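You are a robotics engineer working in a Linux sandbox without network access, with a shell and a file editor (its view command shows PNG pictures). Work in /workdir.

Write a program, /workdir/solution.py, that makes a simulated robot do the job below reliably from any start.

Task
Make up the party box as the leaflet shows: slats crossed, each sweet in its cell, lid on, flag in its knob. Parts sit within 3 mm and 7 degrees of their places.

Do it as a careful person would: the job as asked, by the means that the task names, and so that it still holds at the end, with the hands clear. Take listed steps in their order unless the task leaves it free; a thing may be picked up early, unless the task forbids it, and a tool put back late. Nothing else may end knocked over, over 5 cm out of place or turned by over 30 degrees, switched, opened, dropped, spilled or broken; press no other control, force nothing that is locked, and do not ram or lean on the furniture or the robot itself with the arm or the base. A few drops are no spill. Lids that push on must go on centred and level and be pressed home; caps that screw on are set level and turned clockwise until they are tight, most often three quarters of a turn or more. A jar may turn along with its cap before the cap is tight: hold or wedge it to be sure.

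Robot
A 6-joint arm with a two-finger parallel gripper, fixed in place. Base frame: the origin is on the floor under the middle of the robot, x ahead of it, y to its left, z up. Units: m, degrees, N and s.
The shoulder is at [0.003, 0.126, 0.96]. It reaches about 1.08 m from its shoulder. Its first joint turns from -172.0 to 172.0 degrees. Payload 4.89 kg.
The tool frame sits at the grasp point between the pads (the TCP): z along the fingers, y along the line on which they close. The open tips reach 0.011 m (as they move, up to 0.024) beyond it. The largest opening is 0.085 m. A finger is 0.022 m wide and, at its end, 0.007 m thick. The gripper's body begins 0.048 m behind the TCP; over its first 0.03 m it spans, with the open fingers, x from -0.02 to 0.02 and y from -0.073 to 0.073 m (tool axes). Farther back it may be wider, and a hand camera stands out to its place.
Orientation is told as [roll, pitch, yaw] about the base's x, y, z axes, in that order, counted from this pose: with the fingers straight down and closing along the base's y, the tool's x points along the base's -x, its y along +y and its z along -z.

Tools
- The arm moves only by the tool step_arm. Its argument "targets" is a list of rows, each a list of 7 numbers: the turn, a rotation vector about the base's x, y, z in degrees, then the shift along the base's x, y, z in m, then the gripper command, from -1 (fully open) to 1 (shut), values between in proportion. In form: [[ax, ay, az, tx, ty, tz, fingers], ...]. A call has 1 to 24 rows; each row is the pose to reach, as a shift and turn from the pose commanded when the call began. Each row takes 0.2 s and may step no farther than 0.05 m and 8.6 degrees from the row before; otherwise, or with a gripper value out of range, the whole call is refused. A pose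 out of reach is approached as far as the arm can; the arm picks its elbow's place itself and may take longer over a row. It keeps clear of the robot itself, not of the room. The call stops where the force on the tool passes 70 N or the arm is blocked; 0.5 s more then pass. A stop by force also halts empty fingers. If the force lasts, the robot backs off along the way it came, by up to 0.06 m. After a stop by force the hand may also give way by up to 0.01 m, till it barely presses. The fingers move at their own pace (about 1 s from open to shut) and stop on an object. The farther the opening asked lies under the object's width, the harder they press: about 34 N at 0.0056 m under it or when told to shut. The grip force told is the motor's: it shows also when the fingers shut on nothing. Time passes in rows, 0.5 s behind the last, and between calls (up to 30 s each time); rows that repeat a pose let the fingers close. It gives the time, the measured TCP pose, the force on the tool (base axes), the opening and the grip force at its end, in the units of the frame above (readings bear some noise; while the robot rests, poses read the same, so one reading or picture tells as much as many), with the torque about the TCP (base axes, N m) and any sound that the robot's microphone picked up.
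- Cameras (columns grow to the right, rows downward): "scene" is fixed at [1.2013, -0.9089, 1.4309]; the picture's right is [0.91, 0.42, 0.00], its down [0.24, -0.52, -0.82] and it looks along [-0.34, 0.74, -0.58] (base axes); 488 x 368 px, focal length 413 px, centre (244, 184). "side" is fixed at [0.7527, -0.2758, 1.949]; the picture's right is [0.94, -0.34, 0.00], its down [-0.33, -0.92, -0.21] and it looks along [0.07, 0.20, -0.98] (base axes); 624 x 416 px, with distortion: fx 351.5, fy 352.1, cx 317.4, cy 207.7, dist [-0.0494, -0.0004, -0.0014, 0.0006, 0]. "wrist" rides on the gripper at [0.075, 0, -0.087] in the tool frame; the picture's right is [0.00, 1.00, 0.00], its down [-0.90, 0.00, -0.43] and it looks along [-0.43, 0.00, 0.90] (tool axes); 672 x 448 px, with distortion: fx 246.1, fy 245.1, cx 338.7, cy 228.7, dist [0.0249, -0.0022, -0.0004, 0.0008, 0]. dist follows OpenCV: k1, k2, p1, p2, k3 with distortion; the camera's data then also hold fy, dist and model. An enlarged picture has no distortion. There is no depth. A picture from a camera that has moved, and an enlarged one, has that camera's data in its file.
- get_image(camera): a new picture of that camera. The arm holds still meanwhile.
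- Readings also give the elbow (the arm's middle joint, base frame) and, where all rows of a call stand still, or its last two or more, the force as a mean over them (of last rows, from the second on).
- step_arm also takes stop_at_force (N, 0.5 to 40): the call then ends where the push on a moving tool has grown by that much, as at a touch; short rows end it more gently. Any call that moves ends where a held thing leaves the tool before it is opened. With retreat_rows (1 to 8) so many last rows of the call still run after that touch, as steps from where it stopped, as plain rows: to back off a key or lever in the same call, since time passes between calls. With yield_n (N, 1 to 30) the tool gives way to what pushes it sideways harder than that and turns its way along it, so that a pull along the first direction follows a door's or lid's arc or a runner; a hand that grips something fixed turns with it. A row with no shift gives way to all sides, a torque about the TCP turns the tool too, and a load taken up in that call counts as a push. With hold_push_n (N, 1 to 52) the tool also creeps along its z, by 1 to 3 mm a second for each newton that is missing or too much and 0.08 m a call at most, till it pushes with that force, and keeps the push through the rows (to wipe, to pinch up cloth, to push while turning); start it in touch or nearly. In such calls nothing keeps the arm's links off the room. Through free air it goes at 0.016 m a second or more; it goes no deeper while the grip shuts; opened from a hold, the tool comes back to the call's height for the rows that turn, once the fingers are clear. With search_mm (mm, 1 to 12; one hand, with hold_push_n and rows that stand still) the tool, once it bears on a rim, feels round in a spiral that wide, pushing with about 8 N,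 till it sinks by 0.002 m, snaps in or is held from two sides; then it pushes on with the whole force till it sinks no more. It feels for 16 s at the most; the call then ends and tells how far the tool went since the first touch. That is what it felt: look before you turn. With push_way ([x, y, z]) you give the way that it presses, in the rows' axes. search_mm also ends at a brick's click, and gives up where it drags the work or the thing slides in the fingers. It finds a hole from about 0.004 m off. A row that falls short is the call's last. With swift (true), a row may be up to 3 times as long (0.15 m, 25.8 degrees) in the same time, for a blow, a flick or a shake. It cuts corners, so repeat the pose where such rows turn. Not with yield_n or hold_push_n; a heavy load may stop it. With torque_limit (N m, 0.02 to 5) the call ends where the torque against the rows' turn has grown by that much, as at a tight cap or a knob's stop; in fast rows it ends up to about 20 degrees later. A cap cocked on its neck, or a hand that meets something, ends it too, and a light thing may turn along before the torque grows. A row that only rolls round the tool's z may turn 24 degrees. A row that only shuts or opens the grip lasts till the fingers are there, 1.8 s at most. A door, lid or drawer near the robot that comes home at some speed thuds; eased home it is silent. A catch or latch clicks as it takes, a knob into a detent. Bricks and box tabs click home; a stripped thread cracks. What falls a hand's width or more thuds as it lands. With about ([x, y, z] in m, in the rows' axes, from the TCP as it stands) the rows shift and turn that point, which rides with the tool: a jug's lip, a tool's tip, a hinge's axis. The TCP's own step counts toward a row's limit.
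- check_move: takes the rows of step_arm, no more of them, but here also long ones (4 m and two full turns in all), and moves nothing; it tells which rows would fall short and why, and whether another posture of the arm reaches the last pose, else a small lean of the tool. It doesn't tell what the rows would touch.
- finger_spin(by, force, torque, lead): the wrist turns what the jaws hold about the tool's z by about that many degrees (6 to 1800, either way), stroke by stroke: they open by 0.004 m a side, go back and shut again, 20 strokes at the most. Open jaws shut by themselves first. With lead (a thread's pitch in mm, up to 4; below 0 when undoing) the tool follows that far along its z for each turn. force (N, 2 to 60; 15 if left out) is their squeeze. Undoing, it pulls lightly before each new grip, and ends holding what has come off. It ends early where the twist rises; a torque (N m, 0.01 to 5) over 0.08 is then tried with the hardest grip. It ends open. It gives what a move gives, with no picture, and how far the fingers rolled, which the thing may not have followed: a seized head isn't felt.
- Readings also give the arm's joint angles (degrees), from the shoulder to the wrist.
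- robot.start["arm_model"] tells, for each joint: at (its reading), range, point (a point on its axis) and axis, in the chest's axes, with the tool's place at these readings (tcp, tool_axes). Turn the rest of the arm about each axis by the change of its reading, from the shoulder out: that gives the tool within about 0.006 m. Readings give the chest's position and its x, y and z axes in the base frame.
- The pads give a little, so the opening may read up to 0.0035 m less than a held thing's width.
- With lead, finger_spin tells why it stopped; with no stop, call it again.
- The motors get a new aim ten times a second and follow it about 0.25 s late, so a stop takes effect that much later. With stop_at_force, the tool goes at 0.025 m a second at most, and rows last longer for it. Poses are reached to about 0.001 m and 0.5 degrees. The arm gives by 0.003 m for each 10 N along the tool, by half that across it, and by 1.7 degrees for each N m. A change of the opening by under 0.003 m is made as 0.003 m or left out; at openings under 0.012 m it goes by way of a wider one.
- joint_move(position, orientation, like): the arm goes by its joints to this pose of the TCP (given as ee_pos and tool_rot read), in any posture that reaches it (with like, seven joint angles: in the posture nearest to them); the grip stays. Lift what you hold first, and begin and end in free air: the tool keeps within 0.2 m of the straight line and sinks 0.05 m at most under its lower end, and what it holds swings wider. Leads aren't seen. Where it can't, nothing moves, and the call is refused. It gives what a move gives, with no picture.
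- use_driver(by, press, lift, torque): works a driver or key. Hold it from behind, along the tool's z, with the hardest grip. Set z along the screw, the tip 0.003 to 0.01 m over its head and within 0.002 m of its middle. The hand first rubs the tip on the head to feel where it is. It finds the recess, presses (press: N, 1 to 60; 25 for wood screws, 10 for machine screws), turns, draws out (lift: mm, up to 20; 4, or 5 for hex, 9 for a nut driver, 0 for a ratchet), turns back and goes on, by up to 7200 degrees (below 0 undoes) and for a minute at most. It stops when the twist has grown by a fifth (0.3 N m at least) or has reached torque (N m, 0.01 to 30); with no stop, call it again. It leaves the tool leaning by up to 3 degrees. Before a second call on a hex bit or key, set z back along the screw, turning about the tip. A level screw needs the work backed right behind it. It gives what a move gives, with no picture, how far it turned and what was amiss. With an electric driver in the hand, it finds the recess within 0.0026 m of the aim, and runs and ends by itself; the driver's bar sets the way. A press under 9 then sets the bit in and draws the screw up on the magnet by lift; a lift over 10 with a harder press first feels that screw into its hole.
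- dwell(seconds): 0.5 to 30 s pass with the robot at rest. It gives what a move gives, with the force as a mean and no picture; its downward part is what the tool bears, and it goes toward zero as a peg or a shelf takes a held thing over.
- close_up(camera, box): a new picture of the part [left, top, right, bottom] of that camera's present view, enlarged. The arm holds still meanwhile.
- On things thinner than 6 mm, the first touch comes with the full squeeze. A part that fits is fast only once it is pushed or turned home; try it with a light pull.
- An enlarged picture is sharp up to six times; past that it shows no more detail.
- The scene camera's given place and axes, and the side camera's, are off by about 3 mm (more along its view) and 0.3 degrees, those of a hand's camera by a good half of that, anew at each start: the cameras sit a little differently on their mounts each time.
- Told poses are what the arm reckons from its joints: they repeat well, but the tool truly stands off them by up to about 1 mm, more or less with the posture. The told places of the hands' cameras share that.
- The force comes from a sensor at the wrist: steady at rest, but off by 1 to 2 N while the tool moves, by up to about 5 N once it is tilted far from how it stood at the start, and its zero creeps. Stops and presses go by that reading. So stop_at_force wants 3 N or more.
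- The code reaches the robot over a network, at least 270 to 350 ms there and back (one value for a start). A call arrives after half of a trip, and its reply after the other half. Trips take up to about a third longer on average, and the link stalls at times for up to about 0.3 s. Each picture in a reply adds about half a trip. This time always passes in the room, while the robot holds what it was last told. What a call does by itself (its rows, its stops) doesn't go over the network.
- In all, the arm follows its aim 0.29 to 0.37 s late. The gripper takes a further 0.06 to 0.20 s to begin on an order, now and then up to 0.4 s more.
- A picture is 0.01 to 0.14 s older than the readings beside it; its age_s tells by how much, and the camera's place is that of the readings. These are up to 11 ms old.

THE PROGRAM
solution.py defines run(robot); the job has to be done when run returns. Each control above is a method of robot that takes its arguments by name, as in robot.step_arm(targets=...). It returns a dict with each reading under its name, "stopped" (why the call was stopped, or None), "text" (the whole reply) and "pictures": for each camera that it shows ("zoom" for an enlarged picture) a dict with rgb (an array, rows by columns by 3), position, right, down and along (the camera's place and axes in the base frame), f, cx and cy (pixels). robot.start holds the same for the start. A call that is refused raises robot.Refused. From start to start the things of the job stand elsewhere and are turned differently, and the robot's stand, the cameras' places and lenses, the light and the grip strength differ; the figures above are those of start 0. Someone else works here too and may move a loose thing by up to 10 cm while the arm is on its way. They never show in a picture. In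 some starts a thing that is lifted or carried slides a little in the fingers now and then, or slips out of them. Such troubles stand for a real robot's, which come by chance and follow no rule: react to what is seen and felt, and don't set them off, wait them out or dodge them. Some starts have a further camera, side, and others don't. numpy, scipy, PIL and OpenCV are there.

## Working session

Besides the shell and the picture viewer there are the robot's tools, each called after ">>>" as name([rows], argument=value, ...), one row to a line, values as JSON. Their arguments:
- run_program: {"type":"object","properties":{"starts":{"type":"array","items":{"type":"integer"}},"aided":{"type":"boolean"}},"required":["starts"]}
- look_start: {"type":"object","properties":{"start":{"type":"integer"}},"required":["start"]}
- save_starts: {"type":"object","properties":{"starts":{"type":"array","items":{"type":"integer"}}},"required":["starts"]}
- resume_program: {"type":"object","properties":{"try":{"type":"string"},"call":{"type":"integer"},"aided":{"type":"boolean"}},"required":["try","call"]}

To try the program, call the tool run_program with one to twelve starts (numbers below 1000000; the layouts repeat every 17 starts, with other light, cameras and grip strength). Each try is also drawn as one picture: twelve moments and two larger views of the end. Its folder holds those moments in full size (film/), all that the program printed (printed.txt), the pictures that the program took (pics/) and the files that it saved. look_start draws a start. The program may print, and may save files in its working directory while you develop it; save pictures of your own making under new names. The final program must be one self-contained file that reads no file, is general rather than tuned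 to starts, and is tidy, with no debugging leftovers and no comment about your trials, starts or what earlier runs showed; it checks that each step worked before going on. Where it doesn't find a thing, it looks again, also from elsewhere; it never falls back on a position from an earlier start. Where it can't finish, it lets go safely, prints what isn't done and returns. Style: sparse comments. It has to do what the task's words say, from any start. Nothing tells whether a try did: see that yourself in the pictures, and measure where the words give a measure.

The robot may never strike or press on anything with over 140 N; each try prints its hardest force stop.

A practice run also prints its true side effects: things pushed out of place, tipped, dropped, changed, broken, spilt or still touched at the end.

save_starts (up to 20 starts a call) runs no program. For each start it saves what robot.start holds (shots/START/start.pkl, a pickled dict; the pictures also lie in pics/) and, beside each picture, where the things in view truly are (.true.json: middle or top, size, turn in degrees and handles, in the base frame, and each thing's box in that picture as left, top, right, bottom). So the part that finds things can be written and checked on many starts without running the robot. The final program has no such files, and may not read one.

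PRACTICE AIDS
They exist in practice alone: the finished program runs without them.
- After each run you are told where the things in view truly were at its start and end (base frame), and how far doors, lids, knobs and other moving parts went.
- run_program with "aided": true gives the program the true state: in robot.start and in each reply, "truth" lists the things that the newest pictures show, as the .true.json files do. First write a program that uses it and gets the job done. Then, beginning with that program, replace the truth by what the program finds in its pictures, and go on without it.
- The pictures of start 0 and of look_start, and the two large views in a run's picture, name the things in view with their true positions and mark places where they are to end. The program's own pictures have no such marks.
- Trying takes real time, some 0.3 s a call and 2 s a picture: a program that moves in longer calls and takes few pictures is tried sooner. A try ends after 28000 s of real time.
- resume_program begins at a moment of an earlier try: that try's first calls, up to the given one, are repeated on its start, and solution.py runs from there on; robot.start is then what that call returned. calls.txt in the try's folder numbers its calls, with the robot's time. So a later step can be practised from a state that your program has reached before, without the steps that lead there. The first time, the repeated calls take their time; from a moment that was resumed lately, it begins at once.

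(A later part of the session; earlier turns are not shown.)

```bash
cd /workdir; cat src/d_fit.py src/e_world.py
```

```text
# ---------------------------------------------------------------- finding and measuring things

def solve(residuals, x, scale):
    """Robust least squares over parameters that each have a unit prior about zero."""
    count = len(x)
    for _ in range(4):
        r = residuals(x)
        J = np.stack([(residuals(x + 1e-3 * e) - r) / 1e-3 for e in np.eye(count)], 1)
        weighted = J.T / (1 + (r / scale) ** 2)
        x = x - np.linalg.solve(weighted @ J + np.eye(count), weighted @ r + x)
    return x


def edges(view, thing, others, reach):
    """Matches the thing's visible outline to the picture."""
    eye, found = apply(inv(thing.T), view.eye), []
    for part in thing.parts:
        if not part.colours:
            continue
        local, outward = part.outline(eye, 3 / view.f[0])
        points = apply(thing.T, local)
        beside = points + outward @ thing.T[:3, :3].T * norm(local - eye, axis=1)[:, None] * 1.5 / view.f[0]
        pixels = view.project(points)
        normals = unit(view.project(beside) - pixels)
        seen = view.open[view.cell(pixels + 2 * normals)] & view.open[view.cell(pixels - 2 * normals)] > 0
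        seen[seen] = ~view.screened(beside[seen], [thing, *others], part)
        if seen.any():
            hits, strength = view.seek(pixels[seen], normals[seen], reach, view.map(part.colours + part.contents))
            found.append(np.c_[local[seen], hits, normals[seen], strength > 1])
    return np.vstack(found) if found else np.zeros((0, 8))


def misfit(view, T, found):
    return ((view.project(apply(T, found[:, :3])) - found[:, 3:5]) * found[:, 5:7]).sum(1)


def fit(thing, views, others=(), slack=(.01, .01, .01, 15, 15, 15), axes=None, reaches=(6, 4, 2, 2), blur=.35):
    """Refines the thing's pose from edges; slack is the doubt in m and degrees along and about the axes."""
    others = [o for o in others if o is not thing]
    frame = at(np.eye(4) if axes is None else axes, apply(thing.T, thing.middle))
    rest, slack = inv(frame) @ thing.T, np.append(slack[:3], np.radians(slack[3:]))

    def moved(x):
        return frame @ pose(spin(x[3:6] * slack[3:]), x[:3] * slack[:3]) @ rest

    def residuals(x):
        """The last parameter lets blur swell or shrink the outline."""
        return np.concatenate([misfit(v, moved(x), h) for v, h in zip(views, hits)]) + blur * x[6]

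    x = np.zeros(7)
    for reach in reaches:
        found = [edges(view, thing, others, reach) for view in views]
        hits = [f[f[:, 7] > 0] for f in found]
        x = solve(residuals, x, reach / 4)
        thing.T = moved(x)
    good = np.sum(abs(residuals(x)) < 1.5)
    thing.match = np.sqrt(good / (sum(map(len, found)) + 5) * likeness(thing.kind, thing.T[None], views, [thing, *others])[0])
    return thing


@lru_cache(maxsize=None)
def skin(kind):
    """Surface points and normals of a shape, grouped by colour."""
    groups = {}
    for part in SHAPES[kind]:
        if part.colours:
            points, normals = part.scatter(int(60 + 1e5 * part.hull.area))
            bare = np.all([other.distance(points + 5e-4 * normals) > 0 for other in SHAPES[kind]], axis=0)
            bare &= (normals[:, 2] < .99) | (not part.contents)
            if any(other.contents == part.colours for other in SHAPES[kind]):
                normals = unit(normals + .7 * Z)  # the cup hides its filling from below
            groups.setdefault(part.colours, []).append(np.c_[points, normals][bare])
    return [(colours, RNG.permutation(np.vstack(rows))) for colours, rows in groups.items()]


def likeness(kind, poses, views, screens=None, count=150):
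    """How well the pictures show the shape's colours at each of these poses, from 0 to 1."""
    logs, weights = [], []
    witnesses = sum(view.open[view.cell(view.project(poses[:, :3, 3]))] for view in views)
    for colours, rows in skin(kind):
        points, normals = spread(poses, rows[:count, :3]), rows[:count, 3:] @ poses[:, :3, :3].transpose(0, 2, 1)
        total = np.full(len(poses), .05 * points.shape[1])
        shown = .1 * total
        for view in views:
            cell = view.cell(view.project(points))
            weight = np.maximum((normals * unit(view.eye - points)).sum(2), 0) * view.open[cell]
            if screens:
                weight[0] *= ~view.screened(points[0] + 5e-4 * normals[0], screens)
            shown += (weight * view.map(colours)[cell]).sum(1)
            total += weight.sum(1)
        logs.append(np.log(shown / total + .03))
        weights.append(total / points.shape[1])
    return np.exp(np.average(logs, axis=0, weights=weights)) * np.where((witnesses < 2) & (len(views) > 2), .5, 1)


def jolt(poses, kind, size, floor):
    """Randomly disturbed copies of the poses, kept above the floor."""
    shape = Thing(kind, np.eye(4))
    count = len(poses)
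    arms = np.array([np.delete(shape.high - shape.low, k).max() / 2 for k in range(3)])
    doubt = size * RNG.normal(size=(count, 6)) * (RNG.random((count, 6)) < RNG.uniform(.2, .8, (count, 1)))
    if kind in LEVEL_KINDS:
        doubt *= (3, 3, 0, 0, 0, 1)
    out = poses.copy()
    out[:, :3, :3] = poses[:, :3, :3] @ Rotation.from_rotvec(doubt[:, 3:] / arms * 1.5).as_matrix()
    out[:, :3, 3] += np.einsum('nij,nj->ni', poses[:, :3, :3], doubt[:, :3]) + (poses - out)[:, :3, :3] @ shape.middle
    lowest = (out[:, 2, :3] @ shape.corners.T).min(1) + out[:, 2, 3]
    out[:, 2, 3] += np.maximum(floor(out[:, :3, 3]) - .002 - lowest, 0)
    return out


def climb(kind, T, views, floor, sizes=(.012, .008, .005, .003, .002, .001)):
    for size in sizes:
        poses = np.concatenate([T[None], jolt(np.repeat(T[None], 150, 0), kind, size, floor)])
        T = poses[np.argmax(likeness(kind, poses, views, count=400 if kind == 'box' else 80))]
    return T


def calibrated(view, tool):
    """The camera's true mount, from the edges of the open fingers' pads (bright side to dark side)."""
    rows = []
    for s in (-1, 1):
        for a, b, normal in (((.011, .0493, -.0228), (.011, .0493, -.0068), Y), ((.011, .04425, -.0228), (.011, .04425, .0032), -Y),
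                             ((-.005, .04269, .0112), (.005, .04269, .0112), -Z), ((-.011, .04269, -.0148), (-.011, .04269, .0032), X)):
            rows += [np.r_[p, np.subtract(b, a), normal] * np.tile((1, s, 1), 3) for p in np.linspace(a, b, 14)]
    points, along, across = np.split(np.array(rows), 3, axis=1)
    view.T = tool @ MOUNT

    def error(x):
        return MOUNT @ pose(spin(.002 * x[3:]), .002 * x[:3]) @ inv(MOUNT)

    x = np.zeros(6)
    for reach in (15, 9, 5, 3):
        pixels, ahead, beside = (view.project(apply(tool @ error(x), points + 1e-4 * d)) for d in (0, along, across))
        normals = unit(ahead - pixels)[:, ::-1] * (1, -1)
        normals *= np.sign(((beside - pixels) * normals).sum(1))[:, None]
        hits, strength = view.seek(pixels, normals, reach, view.image.mean(2) / 40)
        found = np.c_[points, hits, normals][strength > 1]
        x = solve(lambda x: misfit(view, tool @ error(x), found), x, reach / 4)
    return inv(error(x)) @ MOUNT, np.sum(abs(misfit(view, tool @ error(x), found)) < 1.5) / len(points)


# ---------------------------------------------------------------- what lies where

CELLS = {'chocolate': [(1, 1), (1, -1), (-1, 1), (-1, -1)], 'coconut': [(1, 0), (-1, 0)],
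         'strawberry': [(0, 0)], 'fudge': [(0, 1), (0, -1)]}
FLOOR = .0055
SEATS = [('slat', shift(x, 0, FLOOR + .012) @ turn(Z, 90)) for x in (.028, -.028)] \
    + [('slat', shift(0, y, FLOOR + .012) @ turn(X, 180)) for y in (.028, -.028)] \
    + [(kind, shift(.056 * i, .056 * j, FLOOR + .017)) for kind in CELLS for i, j in CELLS[kind]] \
    + [('lid', shift(0, 0, FLOOR)), ('flag', shift(0, 0, .0545) @ turn(Z, 90))]
LID, FLAG = 13, 14
COUNTS = {'leaflet': 1, 'box': 1, 'lid': 1, 'flag': 1, 'slat': 4, **{kind: len(CELLS[kind]) for kind in CELLS}}
RESTS = {'slat': (0, 0, 0, 90, 90, 60, 120), 'flag': (0, 90, 90), **{kind: (0, 0, 0, 70, 70, 108, 108, 140, 180) for kind in CELLS}}
SYMMETRY = {'slat': 180, 'flag': 180, 'lid': 90}
TABLE_GUESS = .74
FAINT, PLAUSIBLE, SURE = .17, .38, .55
TRUST = 1.3  # the better odds of a thing that is seen in its own seat


def search(world, kind, views, seeds):
    """Likely poses: pins the shape to pixels of its colours in the ways it can rest, then climbs from the best."""
    poses, count = [], 8000 // len(views)
    for view, (colours, rows) in product(views, skin(kind)):
        pixels = np.argwhere(view.map(colours) * view.open > .5)[:, ::-1]
        if not len(pixels):
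            continue
        rays = view.rays(pixels[RNG.integers(len(pixels), size=count)])
        T = np.tile(np.eye(4), (count, 1, 1))
        rolls = RNG.choice((0, 0, 90), count) * (kind == 'flag')
        turns = np.c_[rolls, RNG.choice(RESTS.get(kind, [0]), count), RNG.uniform(0, 360, count)]
        T[:, :3, :3] = Rotation.from_euler('zxz', turns, degrees=True).as_matrix()
        pins = np.einsum('nij,nj->ni', T[:, :3, :3], rows[RNG.integers(len(rows), size=count), :3])
        height = -(T[:, 2, :3] @ Thing(kind, T[0]).corners.T).min(1)
        if kind not in LEVEL_KINDS:
            height += RNG.uniform(0, .045, count) * (RNG.random(count) < .3)
        for _ in range(3):
            z = world.floor(T[:, :3, 3]) + height + pins[:, 2]
            T[:, :3, 3] = view.eye + rays * ((z - view.eye[2]) / np.minimum(rays[:, 2], -.05))[:, None] - pins
        poses.append(T[world.on_table(T[:, :3, 3])])
    if not poses:
        return []
    poses = np.concatenate(poses)
    for count, kept in ((24, 4000), (100, 2000)):
        score = likeness(kind, poses, views, count=count)
        if kind in CELLS:
            score -= np.mean([likeness(kind, shift(*aside) @ poses, views, count=8) for aside in product(both(.027), repeat=2)], axis=0)
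        poses = poses[np.argsort(-score)[:kept]]
    found = []
    while len(poses) and len(found) < seeds:
        found.append(climb(kind, poses[0], views, world.floor))
        apart = norm(poses[:, :3, 3] - poses[0, :3, 3], axis=1) > .015
        poses = poses[apart & (Thing(kind, found[-1]).distance(poses[:, :3, 3]) > .008)]
    return found


def overlap(thing, other, gap):
    points = np.vstack([rows[:60, :3] for _, rows in skin(thing.kind)])
    return np.mean(other.distance(apply(thing.T, points)) < gap)


def notch(slat, views):
    """Turns the slat's frame so that z points out of its notches, adding to the evidence so far."""
    points = apply(slat.T, np.array([(x, 0, z) for z in both(.0075) for x in both(.028)]))
    evidence = min(slat.notches, .7)
    for view in views:
        cell = view.cell(view.project(points))
        sight = abs(unit(points[:2] - view.eye) @ slat.T[:3, :3])
        weight = np.clip(3 * sight[:, 1] - sight[:, 0] - .5, 0, 1) * view.open[cell][:2] * view.open[cell][2:]
        yellow = view.map(('yellow',))[cell]
        evidence += weight @ (yellow[:2] - yellow[2:])
    if evidence < 0:
        slat.T = slat.T @ turn(X, 180)
    slat.notches = abs(evidence)


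def slide(slat, views, others):
    """Shifts the slat along its length to where the pictures show the most of it."""
    along = np.arange(-145, 146) / 1000
    points = apply(slat.T, np.array(list(product(along, [0], (-.009, -.003, .003, .009)))))
    shown = np.full(len(points), np.inf)
    for view in views:
        cell = view.cell(view.project(points))
        seen = (view.open[cell] > 0) & ~view.screened(points, [t for t in others if t.kind not in ('slat', 'rack')])
        shown[seen] = np.minimum(shown, view.map(('yellow',))[cell])[seen]
    score = np.where(shown < np.inf, np.minimum(shown, .4) - .15, 0).reshape(len(along), -1).sum(1)
    slat.T = slat.T @ shift(along[83:-83][np.argmax(np.convolve(score, np.ones(167), 'valid') - abs(along[83:-83]) * 100)])


def patches(views, colour, height, size):
    """Level patches of this colour at least size cm wide, each as its points, the largest first."""
    grid = np.stack(np.meshgrid(np.arange(.2, 1.5, .01), np.arange(-1.2, 1.2, .01), [height]), -1)[:, :, 0]
    cells = [view.cell(view.project(grid)) for view in views]
    seen = sum(view.open[cell] for view, cell in zip(views, cells))
    shown = sum(view.open[cell] * view.map((colour,))[cell] for view, cell in zip(views, cells))
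    count, labels = cv2.connectedComponents(cv2.morphologyEx((shown > .55 * seen).astype(np.uint8), cv2.MORPH_OPEN, np.ones((size, size))))
    return sorted((grid[labels == k] for k in range(1, count)), key=len, reverse=True)


def find_board(views):
    found = patches(views, 'teal', TABLE_GUESS + .012, 2)
    if not found or len(found[0]) < 300:
        return None
    points = np.vstack([p for p in found if len(p) > 20 and norm(p.mean(0) - found[0].mean(0)) < .6])
    corners = cv2.boxPoints(cv2.minAreaRect(points[:, :2].astype(np.float32)))
    middle, across = corners.mean(0), min(corners[1] - corners[0], corners[2] - corners[1], key=norm)
    T = at(turn(Z, heading(across * np.sign(across @ middle))), (*middle, points[0, 2]))
    return fit(Thing('board', T), views, slack=(.02, .02, .01, 0, 0, 3), reaches=(20, 10, 4, 2))


def find_leaflet(board, views):
    """The pose beside the board at which the most paper shows on the leaflet's face and the least around it."""
    grid = np.array(list(product([0], np.arange(-.24, .241, .02), np.arange(-.326, .031, .02))))
    inside = (abs(grid[:, 1]) < .21) & (abs(grid[:, 2] + .148) < .148)
    face = apply(shift(*LEAFLET_TOP) @ turn(Y, -LEAFLET_LEAN), grid)
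    best = board.T @ shift(-.29, -.2, -.012)
    for steps, counts in (((.02, .03, 6), (4, 15, 3)), ((.005, .008, 1.5), (4, 3, 3))):
        offsets = product(*(step * np.arange(-count, count + 1) for step, count in zip(steps, counts)))
        poses = np.array([best @ shift(x, y) @ turn(Z, yaw) for x, y, yaw in offsets])
        score = 0
        for view in views:
            cell = view.cell(view.project(spread(poses, face)))
            paper = view.map(('paper',))[cell]
            score += (view.open[cell] * np.where(inside, paper - .3, -paper)).sum(1)
        best = poses[np.argmax(score)]
    return best


class World:
    def __init__(self, board):
        self.board, self.things, self.fixed, self.done = board, [], [], set()
        self.gain = np.ones(3)
        self.refuted, self.missed = [], []  # things that proved not to be there; tool poses that failed to grip

    @property
    def table(self):
        return self.board.p[2] - .012

    def all(self, kind):
        return [t for t in self.things + self.fixed if t.kind == kind]

    def one(self, kind):
        return next(iter(self.all(kind)), None)

    def around(self, *without):
        return [t for t in self.things + self.fixed if t not in without]

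    def floor(self, points):
        z = np.where((abs(apply(inv(self.board.T), points)[..., :2]) < (.167, .442)).all(-1), self.board.p[2], self.table)
        for box in self.all('box'):
            z = np.where((abs(apply(inv(box.T), points)[..., :2]) < .084).all(-1), box.p[2] + FLOOR, z)
        return z

    def on_table(self, points):
        within = norm((points - BASE)[..., :2], axis=-1) < 1.22
        return within & (abs(apply(inv(self.board.T), points)[..., :2]) < (.38, .575)).all(-1)

    def rise(self, thing):
        """How far the thing's lowest point is above what it would lie on."""
        return apply(thing.T, thing.corners)[:, 2].min() - self.floor(thing.p)

    def credit(self, thing):
        """The thing's match, marked down if it would hang in the air or be where it can't."""
        borne = self.rise(thing) < .009 or any(t.distance(apply(thing.T, thing.beads)).min() < .008 for t in self.all('box') + self.all('lid'))
        taken = self.all('leaflet') + self.all('cloth') + [t for t in self.refuted if t.kind == thing.kind]
        return thing.match * (1 if borne else .7) * (.6 if any(overlap(thing, t, .004) > .2 for t in taken) else 1)

    def boxed(self):
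        """The things that are in or on the box."""
        box = self.one('box')
        return [t for t in self.things if t is not box and (abs(apply(inv(box.T) @ t.T, t.beads)[:, :2]) < .086).all(1).any()]

    def seat(self, number):
        kind, T = SEATS[number]
        T = self.one('box').T @ T
        return at(T, (*self.one('lid').p[:2], T[2, 3])) if kind == 'flag' and self.one('lid') else T

    def occupant(self, number, tolerance, lenient):
        kind = SEATS[number][0]
        for thing in self.all(kind):
            error = inv(self.seat(number)) @ thing.T
            twist = wrap(heading(error[:3, 0]), SYMMETRY.get(kind, 1))
            near = norm(error[:2, 3]) < tolerance + .0006 * (lenient or thing.nudges > 1) and abs(error[2, 3]) < .0035
            if near and angle(error[:3, 2], Z) < 6 and abs(twist) < 5.5:
                return thing

    def groove(self, slat):
        """The seat that the slat seems to stand in, whichever way up."""
        for number in range(4) if self.one('box') else ():
            corners = apply(inv(self.seat(number)) @ slat.T, np.array(list(product(both(.08), [0], both(.012)))))
            if (abs(abs(corners) - (.08, 0, .012)) < (.012, .003, .009)).all():
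                return number

    def cell(self, sweet):
        """The centre of the cell that the sweet has sunk into."""
        if sweet.kind in CELLS and self.done >= set(range(4)):
            for number in range(4, LID):
                if (abs(apply(inv(self.seat(number)), sweet.p)) < (.02, .02, .006)).all():
                    return self.seat(number)[:3, 3]

    def covered(self):
        return self.done >= set(range(LID)) and (LID in self.done or self.one('lid') in self.boxed())

    def settle(self, thing):
        """Lays the thing flat on the floor if it nearly lies so."""
        up = thing.T[:3, :3] @ unit(np.round(thing.T[2, :3]))
        flat = Thing(thing.kind, at(pose(spin(np.cross(up, Z))) @ thing.T, thing.p))
        flat.T = shift(0, 0, -self.rise(flat)) @ flat.T
        near = norm(apply(flat.T, flat.corners) - apply(thing.T, thing.corners), axis=1).max() < .0028
        if near:
            thing.T = flat.T
        return near

    def measure(self, thing, views, others=None):
        """Refines the thing's pose, taking it to rest flat where it nearly does."""
        others, kind = others or self.around(thing), thing.kind
        if kind in CELLS:
            self.measure_sweet(thing, views, others)
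        elif kind == 'slat':
            self.measure_slat(thing, views, others)
        elif kind in LEVEL_KINDS:
            thing.T = at(level(thing.T), (*thing.p[:2], self.board.p[2] if kind == 'box' else self.table))
            fit(thing, views, others, (.01, .01, .0005, 0, 0, 5), reaches=(12, 6, 4, 2, 2), blur=.1)
        else:
            fit(thing, views, others)
            if (kind == 'lid' or thing.tilt > 60) and self.settle(thing):
                fit(thing, views, others, (.003, .003, .0003, 0, 0, 2), reaches=(3, 2))
        return thing

    def measure_slat(self, slat, views, others):
        number = self.groove(slat)
        if number not in self.done or self.seated_match(number, views, others) < SURE:
            fit(slat, views, others, reaches=(6, 4))
            slide(slat, views, others)
            fit(slat, views, others, reaches=(4, 2, 2))
            number = number if self.groove(slat) is None else self.groove(slat)
            if number is None or self.seated_match(number, views, others) < .92 * slat.match:
                if self.settle(slat):
                    fit(slat, views, others, (.003, .003, .0003, 0, 0, 2), reaches=(3, 2))
                return notch(slat, views)
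        slat.match = self.seated_match(number, views, others)
        if number in self.done | {2, 3}:
            slat.T = self.seat(number)
        else:
            slat.T = self.seat(number) @ turn(X, 180 * (slat.tilt > 90))
            notch(slat, views)

    def seated_match(self, number, views, others):
        slat = fit(Thing('slat', self.seat(number)), views, others, (.0005, .0005, .0005, 0, 0, .3), reaches=(2,))
        return slat.match * (TRUST if number in self.done else 1)

    def measure_sweet(self, thing, views, others):
        fit(thing, views, others, reaches=(6, 4))
        height = self.floor(thing.p) + .017
        resting = abs(thing.p[2] - height) < .009
        if resting:
            ray = thing.p - np.mean([view.eye for view in views], axis=0)
            thing.T = shift(*ray * (height - thing.p[2]) / ray[2]) @ thing.T
        lying = np.array([at(turn(Z, yaw) @ turn(Y, tilt), thing.p) for tilt in (45, 70, 108, 140, 175) for yaw in range(0, 360, 20)])
        lying = lying[np.argsort(-likeness(thing.kind, lying, views))[:2]]
        slack = (.005, .005, .0007 if resting else .005)
        options = [fit(Thing(thing.kind, T), views, others, (*slack, tilt, tilt, tilt), reaches=(4, 2, 2))
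                   for T, tilt in ((shift(*thing.p), 0), (thing.T, 10), (lying[0], 10), (lying[1], 10))]
        seats = {number for box in self.all('box') for number, (kind, T) in enumerate(SEATS)
                 if kind == thing.kind and norm((box.T @ T)[:3, 3] - options[0].p) < .008}
        upright = TRUST if seats & self.done else 1.05
        best = max(options, key=lambda t: t.match * (upright if t.tilt < .01 else 1 if t.tilt > 55 else .85))
        thing.T, thing.match = best.T, best.match * (TRUST if seats else 1)

    def move_box(self, T):
        """Notes that the box, with what is in it, stands at T or a quarter turn from that."""
        box = self.one('box')
        T = T @ turn(Z, 90 * round(heading(T[:3, :3].T @ box.T[:3, 0]) / 90))
        for thing in self.boxed():
            if thing.kind not in ('lid', 'flag'):
                thing.T = T @ inv(box.T) @ thing.T
        box.T = T

    def track_box(self, views):
        """Measures the box again; a lid that is down around it tells where it is."""
        box, lid = self.one('box'), self.one('lid')
        if not self.covered():
            seen = self.measure(copy(box), views, self.around(box))
            if seen.match < PLAUSIBLE:
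                raise Setback('the box is not where it was')
            self.move_box(seen.T)
        elif self.measure(lid, views).tilt < 1.5 and abs(lid.p[2] - box.p[2] - FLOOR) < .002:
            if LID in self.done or norm(lid.p - box.p) < .02:
                self.move_box(at(level(lid.T), (*lid.p[:2], box.p[2])))

    def locate(self, kind, views, guesses, count):
        """Up to count things of this kind, the most convincing first."""
        known = [t for t in self.things if t.kind != 'box' or kind == 'lid']
        options, found = [self.measure(Thing(kind, T), views) for T in guesses], []
        for skipped in (None, known, known, []):
            sure = [t for t in found if self.credit(t) > SURE]
            if len(sure) == count:
                break
            if skipped is not None:
                rest = [view.without(skipped + sure) for view in views]
                options += [self.measure(Thing(kind, T), views) for T in search(self, kind, rest, count - len(sure) + 2)]
            found = []
            for thing in sorted(options, key=self.credit, reverse=True):
                if thing.match > PLAUSIBLE and self.rise(thing) > -.012 and self.on_table(thing.p) and len(found) < count \
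                        and all(overlap(thing, t, .006) < .4 for t in found):
                    found.append(thing)
        return found

    def screen(self, view):
        """Takes the colour cast out of the view and keeps it from mistaking the cloth or the room for parts."""
        view.balance(self.gain)
        for cloth in self.all('cloth'):
            view.blank(cloth)
        table = Thing('table', self.board.T, [block((-.38, .39), both(.59), (-.013, -.012), 'grey')])
        view.open &= cv2.dilate(view.cover([table, *self.things]), np.ones((21, 21)))
        return view

    def renew(self, kind, views):
        """Finds the things of this kind anew; the leaflet, the box and a lid on it are not given up for lost."""
        before, self.things = self.all(kind), [t for t in self.things if t.kind != kind]
        guesses = [t.T for t in before] + [box.T @ T for box in self.all('box') for k, T in SEATS if k == kind]
        if kind == 'leaflet':
            found = [self.measure(Thing(kind, T), views) for T in guesses + [find_leaflet(self.board, views)]]
            found = [t for t in found if t.match >= max(PLAUSIBLE, *(t.match for t in found))][:1]
        else:
            found = self.locate(kind, views, guesses, COUNTS[kind])
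        for thing, old in product(found, before):
            if norm(thing.T - old.T) < .1 and norm(thing.p - old.p) < .005:
                thing.notches = max(thing.notches, old.notches)
        if kind != 'box':
            self.things += found or (before if kind == 'leaflet' or kind == 'lid' and LID in self.done else [])
        elif before or found:
            self.things += before or [Thing(kind, at(self.board.T, found[0].p))]
            if found and (found[0].match > SURE or norm(found[0].p - self.one('box').p) < .13):
                self.move_box(found[0].T)

    def survey(self, views):
        first = not self.things
        if first:
            self.board = find_board(views) or self.board
            self.fixed = [Thing('cloth', np.eye(4), [Part([(x, y, self.table + z) for x, y, _ in patch for z in (0, .11)], 'yellow')])
                          for patch in patches(views, 'yellow', self.table + .047, 5)
                          if self.on_table(patch).any() and np.mean(self.floor(patch)) < self.table + .006]
        for kind in COUNTS:
            if kind in ('leaflet', 'lid', 'flag') or not self.covered():
                self.renew(kind, views)
            if kind == 'leaflet':
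                if first and self.one(kind):
                    paper = np.median(np.vstack([view.rgb[view.open & view.cover(self.all(kind)) > 0] for view in views]), axis=0)
                    self.gain = np.clip(PAPER * paper[1] / paper, .88, 1.12)
                views = [self.screen(view) for view in views]
        sweets = [t for t in self.things if t.kind in CELLS]
        self.things = [t for t in self.things if t not in sweets or all(o.match <= t.match or norm(o.p - t.p) > .02 for o in sweets)]
        if first:
            self.fixed += [Thing('rack', at(level(t.T), (*t.p[:2], self.board.p[2] + .012))) for t in self.all('slat') if abs(t.tilt - 90) > 70]
            self.fixed += [Thing('stand', shift(*t.p[:2], self.board.p[2])) for t in self.all('flag') if t.tilt < 20]
```

```bash
cd /workdir; cat src/f_arm.py src/g_plan.py
```

```text
# ---------------------------------------------------------------- the arm

BASE = np.array([.06, 0, .96])
UPPER_ARM, FOREARM, STRETCH, WIDEST = .425, .392, .81, .085


def split(T):
    """A tool pose as position, lean and yaw, the yaw counted the way the wrist can turn."""
    lean = unit(np.cross(-Z, T[:3, 2])) * angle(-Z, T[:3, 2])
    midway = heading(T[:3, 3] - BASE) - 11
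    yaw = heading(-spin(-np.radians(lean)) @ T[:3, 0])
    return np.r_[T[:3, 3], lean[:2], midway + wrap(yaw - midway)]


def join(x):
    return pose(spin(np.radians([*x[3:5], 0])), x[:3]) @ hand(x[5])


def glide(poses, step, swing):
    """Tool poses along the way through these, at most step metres and swing degrees apart."""
    marks, way = [split(T) for T in poses], []
    for a, b in zip(marks, marks[1:]):
        count = int(max(norm((b - a)[:3]) / step, norm((b - a)[3:]) / swing)) + 1
        way += [join(x) for x in np.linspace(a, b, count + 1)[1:]]
    return np.array(way)


def links(tools):
    """The reach to spare at each tool pose (-1 if it is awkward), and centres and radii of spheres that cover the arm there."""
    z = tools[:, :3, 2]
    wrist = tools[:, :3, 3] - .242 * z - BASE
    swing = np.arctan2(wrist[:, 1], wrist[:, 0]) - np.arcsin(.134 / np.maximum(norm(wrist[:, :2], axis=1), .2))
    out = np.c_[np.cos(swing), np.sin(swing), 0 * swing]
    side = np.cross(Z, out)
    stub = unit(np.cross(z, side))
    fore = wrist - .1 * stub - .134 * side
    bend = np.arccos(np.clip(((fore ** 2).sum(1) - UPPER_ARM ** 2 - FOREARM ** 2) / (2 * UPPER_ARM * FOREARM), -1, 1))
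    pitch = np.arctan2((fore * out).sum(1), fore[:, 2]) - np.arctan2(np.sin(bend), UPPER_ARM / FOREARM + np.cos(bend))
    elbow = UPPER_ARM * (out * np.sin(pitch)[:, None] + Z * np.cos(pitch)[:, None])
    tubes = [(.138 * side, elbow + .138 * side, .05, 12), (elbow + .027 * side, elbow + .147 * side, .058, 4),
             (elbow + .007 * side, fore + .007 * side, .04, 18), (fore - .035 * side, fore + .13 * side, .042, 8),
             (wrist - .11 * stub, wrist + .01 * stub, .04, 6), (wrist - .02 * z, wrist + .1 * z, .042, 6)]
    centres = np.concatenate([np.linspace(a, b, count, axis=1) for a, b, _, count in tubes], 1)
    radii = np.concatenate([[radius] * count for _, _, radius, count in tubes])
    handy = (np.degrees(bend) < 145) & ((stub * tools[:, :3, 0]).sum(1) < .96) & (abs((z * side).sum(1)) < .9)
    return np.where(handy, STRETCH - norm(fore, axis=1), -1), centres + BASE, radii


def within_reach(tool, margin=0):
    """The tool pose, drawn toward the robot if it is too far out."""
    spare = links(tool[None])[0][0] - margin
    return shift(*1.3 * spare * unit((tool[:3, 3] - BASE) * (1, 1, 0))) @ tool if -1 < spare < 0 else tool


class Arm:
    def __init__(self, robot):
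        self.robot, self.mount = robot, MOUNT
        self.load = self.grip = None
        self.read(robot.start)
        self.aim, self.opening = self.T, min(self.width, WIDEST)

    def read(self, reply):
        self.T = pose(Rotation.from_euler('xyz', reply['tool_rot'], degrees=True).as_matrix(), reply['ee_pos']) @ DOWN
        self.width, self.force = max(reply['grip_width'], 0), reply['grip_force']
        self.holding = self.width > .0012 and self.force > 1.5

    def send(self, poses, **options):
        fingers = float(np.clip(1 - 2 * self.opening / WIDEST, -1, 1))
        rows = [[*Rotation.from_matrix(T[:3, :3] @ self.aim[:3, :3].T).as_rotvec(degrees=True).tolist(),
                 *(T - self.aim)[:3, 3].tolist(), fingers] for T in poses]
        reply = self.robot.step_arm(targets=rows, **options)
        self.read(reply)
        wanted, reached = split(poses[-1]), split(self.T)
        if reply['stopped'] or norm((reached - wanted)[:3]) > .0007 or norm((reached - wanted)[3:]) > .7:
            self.aim = self.T
        else:
            # Commanded poses add up exactly, while each reading carries its own rounding.
            self.aim = join(.7 * wanted + .3 * reached)
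        if self.load and ('left the tool' in str(reply['stopped']) if self.load.kind == SOFT else not self.holding):
            self.load = None
            raise Setback('it slipped out of the fingers')
        return not reply['stopped']

    def move(self, *goals, step=.045, touch=None, **options):
        """Goes through the goals; false if stopped short, as by a push of `touch` newtons."""
        poses = glide([self.aim, *goals], step, 7.5)
        options.update({'stop_at_force': touch} if touch else {})
        return all(self.send(poses[k:k + 24], **options) for k in range(0, len(poses), 24))

    def fingers(self, opening):
        self.opening = opening
        self.send([self.aim])

    def cradle(self, width):
        """Closes on a soft thing bit by bit, till the motor just feels it."""
        for under in np.arange(.0013, .008, .0004):
            self.fingers(width + .003)
            self.fingers(width - under)
            if self.force > 1:
                return True
        return False

    def clasp(self, width):
        """Closes on a thing of about this width, no harder than it takes."""
        for under in (.005, .0065, .008):
            self.fingers(width - under if width > .01 else 0)
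            if self.force > 3:
                return self.holding and abs(self.width - width) < .009
            self.fingers(width + .003)
        return False

    def view(self, box=None):
        reply = self.robot.close_up(camera='wrist', box=box) if box else self.robot.get_image(camera='wrist')
        fingers = Thing('gripper', self.T, gripper(round(self.width, 3)))
        return View(reply['pictures']['zoom' if box else 'wrist'], self.T @ self.mount, [fingers])


# ---------------------------------------------------------------- planning

TILTS = (0, 8, -8, 16, -16, 24, -24, 32, -32, -40, -48, -56, -64)
STANDOFF, CRUISE, CLEAR, ROOMY, RIM = .05, .066, .0002, .008, .032
EASY = 3.5
FACING = {'slat': (Y, .33), 'flag': (Y, .6), 'leaflet': (turn(Y, -LEAFLET_LEAN)[:3, 0], .65)}
Grasp = namedtuple('Grasp', 'cost tool grip width opening')
Goal = namedtuple('Goal', 'cost T seat')
Plan = namedtuple('Plan', 'cost thing grasp goal')


def room(world, tools, width, skip=(), load=None):
    """For each tool pose, the narrowest gap between the robot, with its load (thing, grip), and the world."""
    spare, centres, radii = links(tools)
    lowest = (centres[..., 2] - radii).min(1)
    gap = np.where((spare > 0) & (lowest > world.board.p[2] + .01), .02, -1)
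    things = world.around(*skip)
    middles = [apply(thing.T, thing.middle) for thing in things]
    for thing, middle in zip(things, middles):
        near = (gap > -1) & (lowest < middle[2] + thing.radius)
        if near.any():
            gap[near] = np.minimum(gap[near], (thing.distance(centres[near], .1) - radii).min(1) - .012)
    for mover, grip in [(Thing('gripper', np.eye(4), gripper(round(width, 3))), np.eye(4))] + ([load] if load else []):
        live = np.flatnonzero(gap > -.01)
        poses, shape = tools[live] @ grip, Thing(mover.kind, np.eye(4), mover.parts)
        beads = spread(poses, shape.beads)
        gap[live[(beads[..., 2] - world.floor(beads)).min(1) < CLEAR]] = -1
        for thing, middle in zip(things, middles):
            near = shape.distance(spread(inv(poses), middle[None]), 0)[:, 0] < thing.radius + .02
            if near.any():
                apart = np.minimum(thing.distance(beads[near]).min(1),
                                   shape.distance(spread(inv(poses[near]) @ thing.T, thing.corners)).min(1))
                gap[live[near]] = np.minimum(gap[live[near]], apart - .005 * (thing.kind == 'leaflet'))
    return gap


def access(world, tools, width, skip=(), load=None):
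    """Room at these tool poses and on the ways in and out of them."""
    gap = room(world, tools, width, skip, load)
    for way in (tools @ shift(0, 0, -STANDOFF), shift(0, 0, STANDOFF) @ tools, tools @ shift(0, 0, -.02), shift(0, 0, .02) @ tools):
        live = gap > CLEAR
        if live.any():
            gap[live] = np.minimum(gap[live], room(world, way[live], width, skip))
    return gap


def squeeze(gap):
    """The cost of so little room."""
    return np.where(gap > CLEAR, np.interp(gap, (0, .002, ROOMY), (8, 2, 0)), np.inf)


def lowest(T, parts):
    return min(apply(T, part.points)[:, 2].min() for part in parts)


def route(world, start, end, width, load=None):
    """The corners of a clear way: up, across and down, with detours if need be."""
    a, b = split(start), split(end)
    height = max(a[2], b[2], 0 if load or norm((b - a)[:2]) < .1 else world.table + .15)
    for attempt in range(500):
        doubt = max(attempt - 4, 0) / 500
        corners = np.array([a, (a + b) / 2, b])
        if doubt:
            corners[:, :2] += RNG.normal(size=(3, 2)) * [[.01 + .1 * doubt], [.06], [.01 + .1 * doubt]]
            corners[:, 2] += np.sqrt(RNG.random(3)) * (height + .04 + .2 * doubt * RNG.random() - corners[:, 2])
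            corners[1, 3:] = a[3:] + (b - a)[3:] * RNG.random(3)
        else:
            corners[:, 2] = height + .015 * attempt
        corners = [join(x) for x in corners]
        tools = glide([start, *corners, end], .015, 5)
        spare = links(tools)[0]
        if spare.min() < min(links(start[None])[0][0], 0) - .0005:
            continue
        tools = tools[np.argmax(spare[:5] > 0):]
        near = [norm(tools[:, :3, 3] - T[:3, 3], axis=1) + .1 * norm(tools[:, :3, 0] - T[:3, 0], axis=1) for T in (start, end)]
        margin = np.minimum(.3 * np.minimum(near[0] - .02, near[1]), .011)
        if all((room(world, tools[part], width, load[:1] if load else (), load) > margin[part]).all() for part in (np.s_[::4], np.s_[:])):
            return corners
    raise Setback('no clear way for the arm')


def holds(thing):
    """Ways to hold the thing: cost, the tool at the point to be gripped, depth past it, width, the thing once gripped."""
    T, kind = thing.T, thing.kind
    if kind in CELLS:
        frame = at(turn(Z, heading(T[:3, 2])), apply(T, -.003 * Z))
        for yaw, tilt, depth in product(range(0, 360, 5), range(-64, 37, 4), (.007, .005)):
            askew = abs(np.sin(np.radians(yaw)) * np.sin(np.radians(thing.tilt)))
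            yield abs(tilt) / 10 + 4 * askew + 1500 * (.007 - depth), frame @ hand(yaw, tilt), depth, .037, T
    elif kind == 'slat':
        for roll, yaw, tilt, along in product((0, 180), (0, 180), TILTS[:7], (0, .011, -.011)):
            lean = (T @ turn(X, roll))[2, 1:3]
            for back in {0, np.clip(np.degrees(np.arctan2(*lean)), -25, 25).round()} if lean[1] > .5 else ():
                for depth in (0, -.003):
                    yield (abs(tilt) / 10 + 200 * abs(along) - 600 * depth + .02 * abs(back),
                           T @ turn(X, roll - back) @ shift(along) @ hand(yaw, tilt), depth, .003, T @ turn(X, -back))
        for roll, yaw, tilt, along, depth in product(both(90), (0, 180), TILTS[:5], np.arange(-3, 4) * .02, (.006, .0035, .001)):
            lean = (T @ turn(X, roll))[2, 1:3]
            for back in {0, 5 * round(np.degrees(np.arctan2(*lean)) / 5)} if lean[1] > .5 else ():
                rise, width = np.abs(turn(X, back)[2, 1:3] * .024)
                yield (8 + abs(tilt) / 4 + 60 * abs(along) - 200 * depth + abs(back) / 10,
                       T @ turn(X, roll - back) @ shift(along) @ hand(yaw, tilt),
                       depth + rise / 2 - .011 * abs(np.sin(np.radians(tilt))), round(width + rise / 8, 3), T)
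    elif kind == 'flag':
        for yaw, tilt in product((0, 180), range(-88, 89, 8)):
            yield abs(tilt) / 10, T @ shift(0, 0, .066) @ hand(yaw, tilt), 0, .004, T
        for yaw, tilt, (aside, depth) in product(both(90), range(-130, 131, 10), ((0, .012), (0, .001), (.009, .0007), (-.009, .0007))):
            yield (5 + abs(tilt) / 30 + 3 * (depth < .01) + 100 * abs(aside),
                   T @ shift(0, 0, .083) @ hand(yaw, tilt) @ shift(aside), depth, .038, T)
    elif kind == 'lid':
        for yaw, tilt, depth in product(range(0, 360, 15), TILTS[:9], (.017, .013)):
            yield abs(tilt) / 10 - 200 * depth, T @ shift(0, 0, .0675) @ hand(yaw, tilt), depth, .024, T
    else:
        for yaw in both(90):
            yield 0, T @ shift(*LEAFLET_TOP) @ turn(Y, -LEAFLET_LEAN) @ hand(yaw), .025, .003, T


def cell_holds(world, sweet):
    """Ways to pinch a sweet that has sunk into a cell, given as by holds."""
    points = apply(sweet.T, np.vstack([part.scatter(1500)[0] for part in sweet.parts]))
    middle = at(level(world.one('box').T), (*world.cell(sweet)[:2], sweet.p[2]))
    for yaw, tilt, depth in product(range(0, 360, 15), TILTS[:9], (0, -.002, -.004, -.006)):
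        frame = middle @ hand(yaw, tilt)
        x, y, z = apply(inv(frame), points).T
        y = y[(abs(x) < .011) & (z < depth + .002)]
        offset = (y.min() + y.max()) / 2
        for pushed in (0, offset):
            yield (3 + abs(tilt) / 10 - 300 * depth + 200 * abs(pushed), frame @ shift(0, offset - pushed), depth,
                   round(np.ptp(y), 3), shift(*-pushed * frame[:3, 1]) @ sweet.T)


def grasps(world, thing):
    """The grasps for which there is room, roughly the best first."""
    sunk = world.cell(thing) is not None
    spare = .004 if sunk else .037 if thing.kind == 'leaflet' else .015
    options = [(cost + RNG.uniform(0, .3) + 2.5 * sum(norm((frame - tool)[:3, :3]) < .6 for tool in world.missed),
                frame @ shift(0, 0, depth - fingertip(width)), width, T)
               for cost, frame, depth, width, T in (cell_holds(world, thing) if sunk else holds(thing))]
    reached = links(np.array([option[1] for option in options]))[0] > 0
    options = sorted(compress(options, reached), key=lambda option: option[0])
    options = options[::len(options) // 1300 + 1]
    alone = copy(world)
    alone.things, alone.fixed = [thing], []
    for k in range(0, len(options), 60):
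        for width in {option[2] for option in options[k:k + 60]}:
            batch = [option for option in options[k:k + 60] if option[2] == width]
            tools = np.array([option[1] for option in batch])
            gaps = access(world, tools, width + spare, [thing])
            live = gaps > CLEAR
            if live.any():
                live[live] = np.minimum(room(world, tools[live], width, [thing]),
                                        room(alone, tools[live], width + spare) + .005 * (thing.kind == 'leaflet')) > CLEAR
            for (cost, tool, _, T), gap in compress(zip(batch, gaps), live):
                yield Grasp(cost + squeeze(gap), tool, inv(tool) @ T, width, width + spare)


def above_cells(world, tool, width, gap):
    """The tool raised, if need be, till its fingers are this gap above the box's rim."""
    return shift(0, 0, max(world.one('box').p[2] + RIM + gap - lowest(tool, gripper(round(width, 3))), 0)) @ tool


def seat_goals(world, thing, seats, grasp):
    goals = []
    for number in seats:
        seat = world.seat(number)
        if thing.kind in CELLS:
            if abs(grasp.grip[1, 2]) < .07:
                for yaw in range(0, 360, 90):
                    tool = seat @ turn(Z, yaw - heading(grasp.grip[1, :3])) @ inv(grasp.grip)
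                    goals.append(Goal(0, above_cells(world, tool, grasp.width, .003) @ grasp.grip, number))
        elif thing.kind != 'slat' or grasp.width < .01:
            goals += [Goal(0, seat @ turn(Z, yaw), number) for yaw in range(0, 360, SYMMETRY[thing.kind])]
    return goals


def free_spots(world, thing):
    """Places on the board with room around them and within easy reach, with their costs."""
    spots = apply(world.board.T, np.array(list(product(np.arange(-.13, .131, .02), np.arange(-.4, .401, .02), [0]))))
    free = np.min([t.distance(spots + .005 * Z, .1) + .03 * (t.kind == 'rack') for t in world.around(thing)], axis=0)
    costs = 60 * np.maximum(.055 + thing.radius - free, 0) + 10 * abs(norm((spots - BASE)[:, :2], axis=1) - .75) + 2 * norm(spots - thing.p, axis=1)
    costs += RNG.uniform(0, .5, len(spots)) + 100 * (free < .035) + 100 * (norm(spots - thing.p, axis=1) < .03)
    return [(costs[k], spots[k]) for k in np.argsort(costs)[:40] if costs[k] < 100]


def parking_goals(thing, attitudes, spots):
    goals = []
    for (cost, R), yaw in product(attitudes, range(0, 360, 20)):
        T = at(turn(Z, yaw) @ R, (0, 0, 0))
        T = shift(0, 0, .001 - lowest(T, thing.parts)) @ T
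        goals += [Goal(cost + price + 2 * abs(T[0, 2]), shift(*spot) @ T, None) for price, spot in spots]
    return goals


def upright_goals(thing, spots, notches_up, grasp):
    """Ways to set the thing down upright, or on its side if it is upside down."""
    if thing.kind in CELLS:
        attitudes = [(tilt, hand(0, tilt) @ grasp.grip) for tilt in TILTS]
        attitudes = [(abs(tilt) / 20 + min(angle(R[:3, 2], Z), 36) / 6, R) for tilt, R in attitudes
                     if angle(R[:3, 2], Z) < (21 if thing.tilt < 118 else thing.tilt - 58)]
        return parking_goals(thing, attitudes, spots)
    if thing.kind == 'slat' and grasp.width > .01:
        lean = shift(-.0024, 0, .0162) @ turn(Y, 40) @ turn(X, 0 if notches_up else 180)
        return [Goal(cost, edge @ lean @ turn(Z, yaw), None) for cost, edge in spots for yaw in both(90)]
    return []


def pushes(edge):
    """The open hand where it has pushed a slat that leans on this edge of the board nearly upright."""
    return np.array([edge @ shift(-.0172, 0, .0007 + fingertip(.06)) @ hand(yaw) for yaw in (0, 180)])


def leaning_sites(world, thing):
    """Frames on the table at the board's edges, x pointing into the board, where a slat can be stood up."""
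    edges = [world.board.T @ turn(Z, yaw) @ shift(-depth, along, -.012)
             for yaw, depth, length in ((0, .165, .44), (90, .44, .165), (180, .165, .44), (270, .44, .165))
             for along in np.arange(.06 - length, length - .059, .03)]
    sites = []
    for edge in edges:
        takes = np.array([edge @ shift(-.001, 0, .0135 + fingertip(.003)) @ hand(yaw) for yaw in both(90)])
        cost = sum(squeeze(access(world, tools, width, [thing])).min() for tools, width in ((pushes(edge), .06), (takes, .018)))
        if cost < np.inf:
            sites.append((cost + 3 * norm(edge[:3, 3] - thing.p) + RNG.uniform(0, .5), edge))
    return sites


def leaning_edge(world, slat):
    """The frame, as by leaning_sites, of the edge against which the slat leans too far to be gripped by its faces."""
    up = slat.T[:3, 2] * np.sign(slat.T[2, 2])
    if 24 < angle(up, Z) < 62 and abs(slat.T[2, 0]) < .06 and slat.p[2] < world.board.p[2] + .002:
        inward = unit(up * (1, 1, 0))
        corner = slat.p + (up * (world.board.p[2] - slat.p[2]) + .0015 * inward) / up[2]
        if world.board.distance(corner[None] + .006 * (inward - Z))[0] < 0:
            return at(turn(Z, heading(inward)), corner - .012 * Z)


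def best_plan(world, thing, goals_for, now):
    """The cheapest of the first few pairs of grasp and goal for which there is room."""
    plans, failures = [], 0
    for grasp in grasps(world, thing):
        goals = sorted(goals_for(grasp), key=lambda goal: goal.cost)
        if not goals:
            continue
        tools = np.array([goal.T for goal in goals]) @ inv(grasp.grip)
        reached = np.flatnonzero(links(tools)[0] > 0)[:400]
        for k in range(0, len(reached), 40):
            batch = reached[k:k + 40]
            load = (thing, grasp.grip) if goals[0].seat is None else None
            costs = squeeze(access(world, tools[batch], grasp.width + .003, [thing], load))
            yaw = split(grasp.tool)[5]
            costs += [goals[i].cost + (abs(split(tools[i])[5] - yaw) + abs(split(now)[5] - yaw)) / 200 for i in batch]
            if costs.min() < np.inf:
                plans.append(Plan(grasp.cost + costs.min(), thing, grasp, goals[batch[np.argmin(costs)]]))
                break
            failures += len(batch)
        easy = len(plans) >= 6 and (len(goals) > 40 or min(plan.cost for plan in plans) < EASY)
        if easy or len(plans) >= 24 or failures > 8000:
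            break
    return min(plans, key=lambda plan: plan.cost, default=None)


def nudges(world, sweet, width):
    """Tool poses in which the closing fingertips push the sweet's top to the centre of its cell."""
    cell = world.cell(sweet)
    point = (*cell[:2], world.one('box').p[2] + RIM + .0008)
    tools = np.array([at(hand(heading(sweet.p - cell) + yaw, tilt), point) @ shift(0, 0, -fingertip(width))
                      for tilt in TILTS[:7] for yaw in both(90)])
    return np.array([above_cells(world, tool, width, .0008) for tool in tools])


def drags(world, thing):
    """A tool pose with the shut fingertips on top of the thing, and a shift that brings it into freer or nearer space."""
    points, options = apply(thing.T, thing.beads), []
    others = world.around(thing) + [world.board] * int(world.floor(thing.p) < world.board.p[2])
    spots = apply(thing.T, thing.middle + (thing.high - thing.low) * RNG.uniform(-.35, .35, (200, 3)))
    for spot, course, yaw, tilt in zip(spots, *RNG.uniform(0, 360, (2, 200)), RNG.choice(TILTS[:9], 200)):
        top = points[norm((points - spot)[:, :2], axis=1) < .013, 2].max(initial=0)
        tool = at(hand(yaw, tilt), (*spot[:2], top + .011 * abs(np.sin(np.radians(tilt))))) @ shift(0, 0, -fingertip(0))
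        move = (.04 if world.cell(thing) is None else .008) * turn(Z, course)[:3, 0]
        free = min(t.distance(points + k * move, .03).min() + .012 * (2 - k) for t in others for k in (.5, 1))
        remote = 30 * norm(spot + move - world.board.p) + 60 * max(norm((spot + move - BASE)[:2]), .8)
        options.append((abs(tilt) / 20 - 150 * min(free, .035) + remote, tool, shift(*move)))
    for _, tool, move in sorted(options, key=lambda option: option[0]):
        if (access(world, np.array([tool, move @ tool]), 0, [thing]) > CLEAR).all():
            return tool, move
    raise Setback(f'no way to move the {thing.kind}')


def viewpoint(world, things, now, views):
    """A tool pose from which the camera sees the things from close by, and from the side opposite these views."""
    point = np.mean([apply(thing.T, thing.middle) for thing in things], axis=0)
    distance = .1 if len(things) > 1 else .3 if things[0].kind == 'leaflet' else min(.06 + things[0].radius / 2, .11)
    options = list(product(range(0, 360, 30), (0, 15, -15, 30, -30, -45), (0, .04, .09, .15)))
    tools = np.array([at(level(world.board.T) @ hand(yaw, tilt), point) @ shift(0, 0, -distance - more) for yaw, tilt, more in options])
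    costs = np.array([abs(tilt) / 20 + 25 * more + abs(split(T)[5] - split(now)[5]) / 150 for (_, tilt, more), T in zip(options, tools)])
    sight = unit(spread(tools, MOUNT[None, :3, 3])[:, 0] - point)
    for thing in things:
        normal, needed = FACING.get(thing.kind, (Z, 0))
        costs += 20 * np.maximum(needed - abs(sight @ thing.T[:3, :3] @ normal), 0)
    for view in views:
        other = unit(view.eye - point)
        costs += np.maximum(35 - angle(sight, other), 0) / 5 + 3 * norm((sight + other)[:, :2], axis=1)
    for k in np.argsort(costs + RNG.uniform(0, .2, len(costs))):
        if room(world, tools[k:k + 1], WIDEST)[0] > .01:
            return tools[k]
    raise Setback('it cannot be seen from close by')
```

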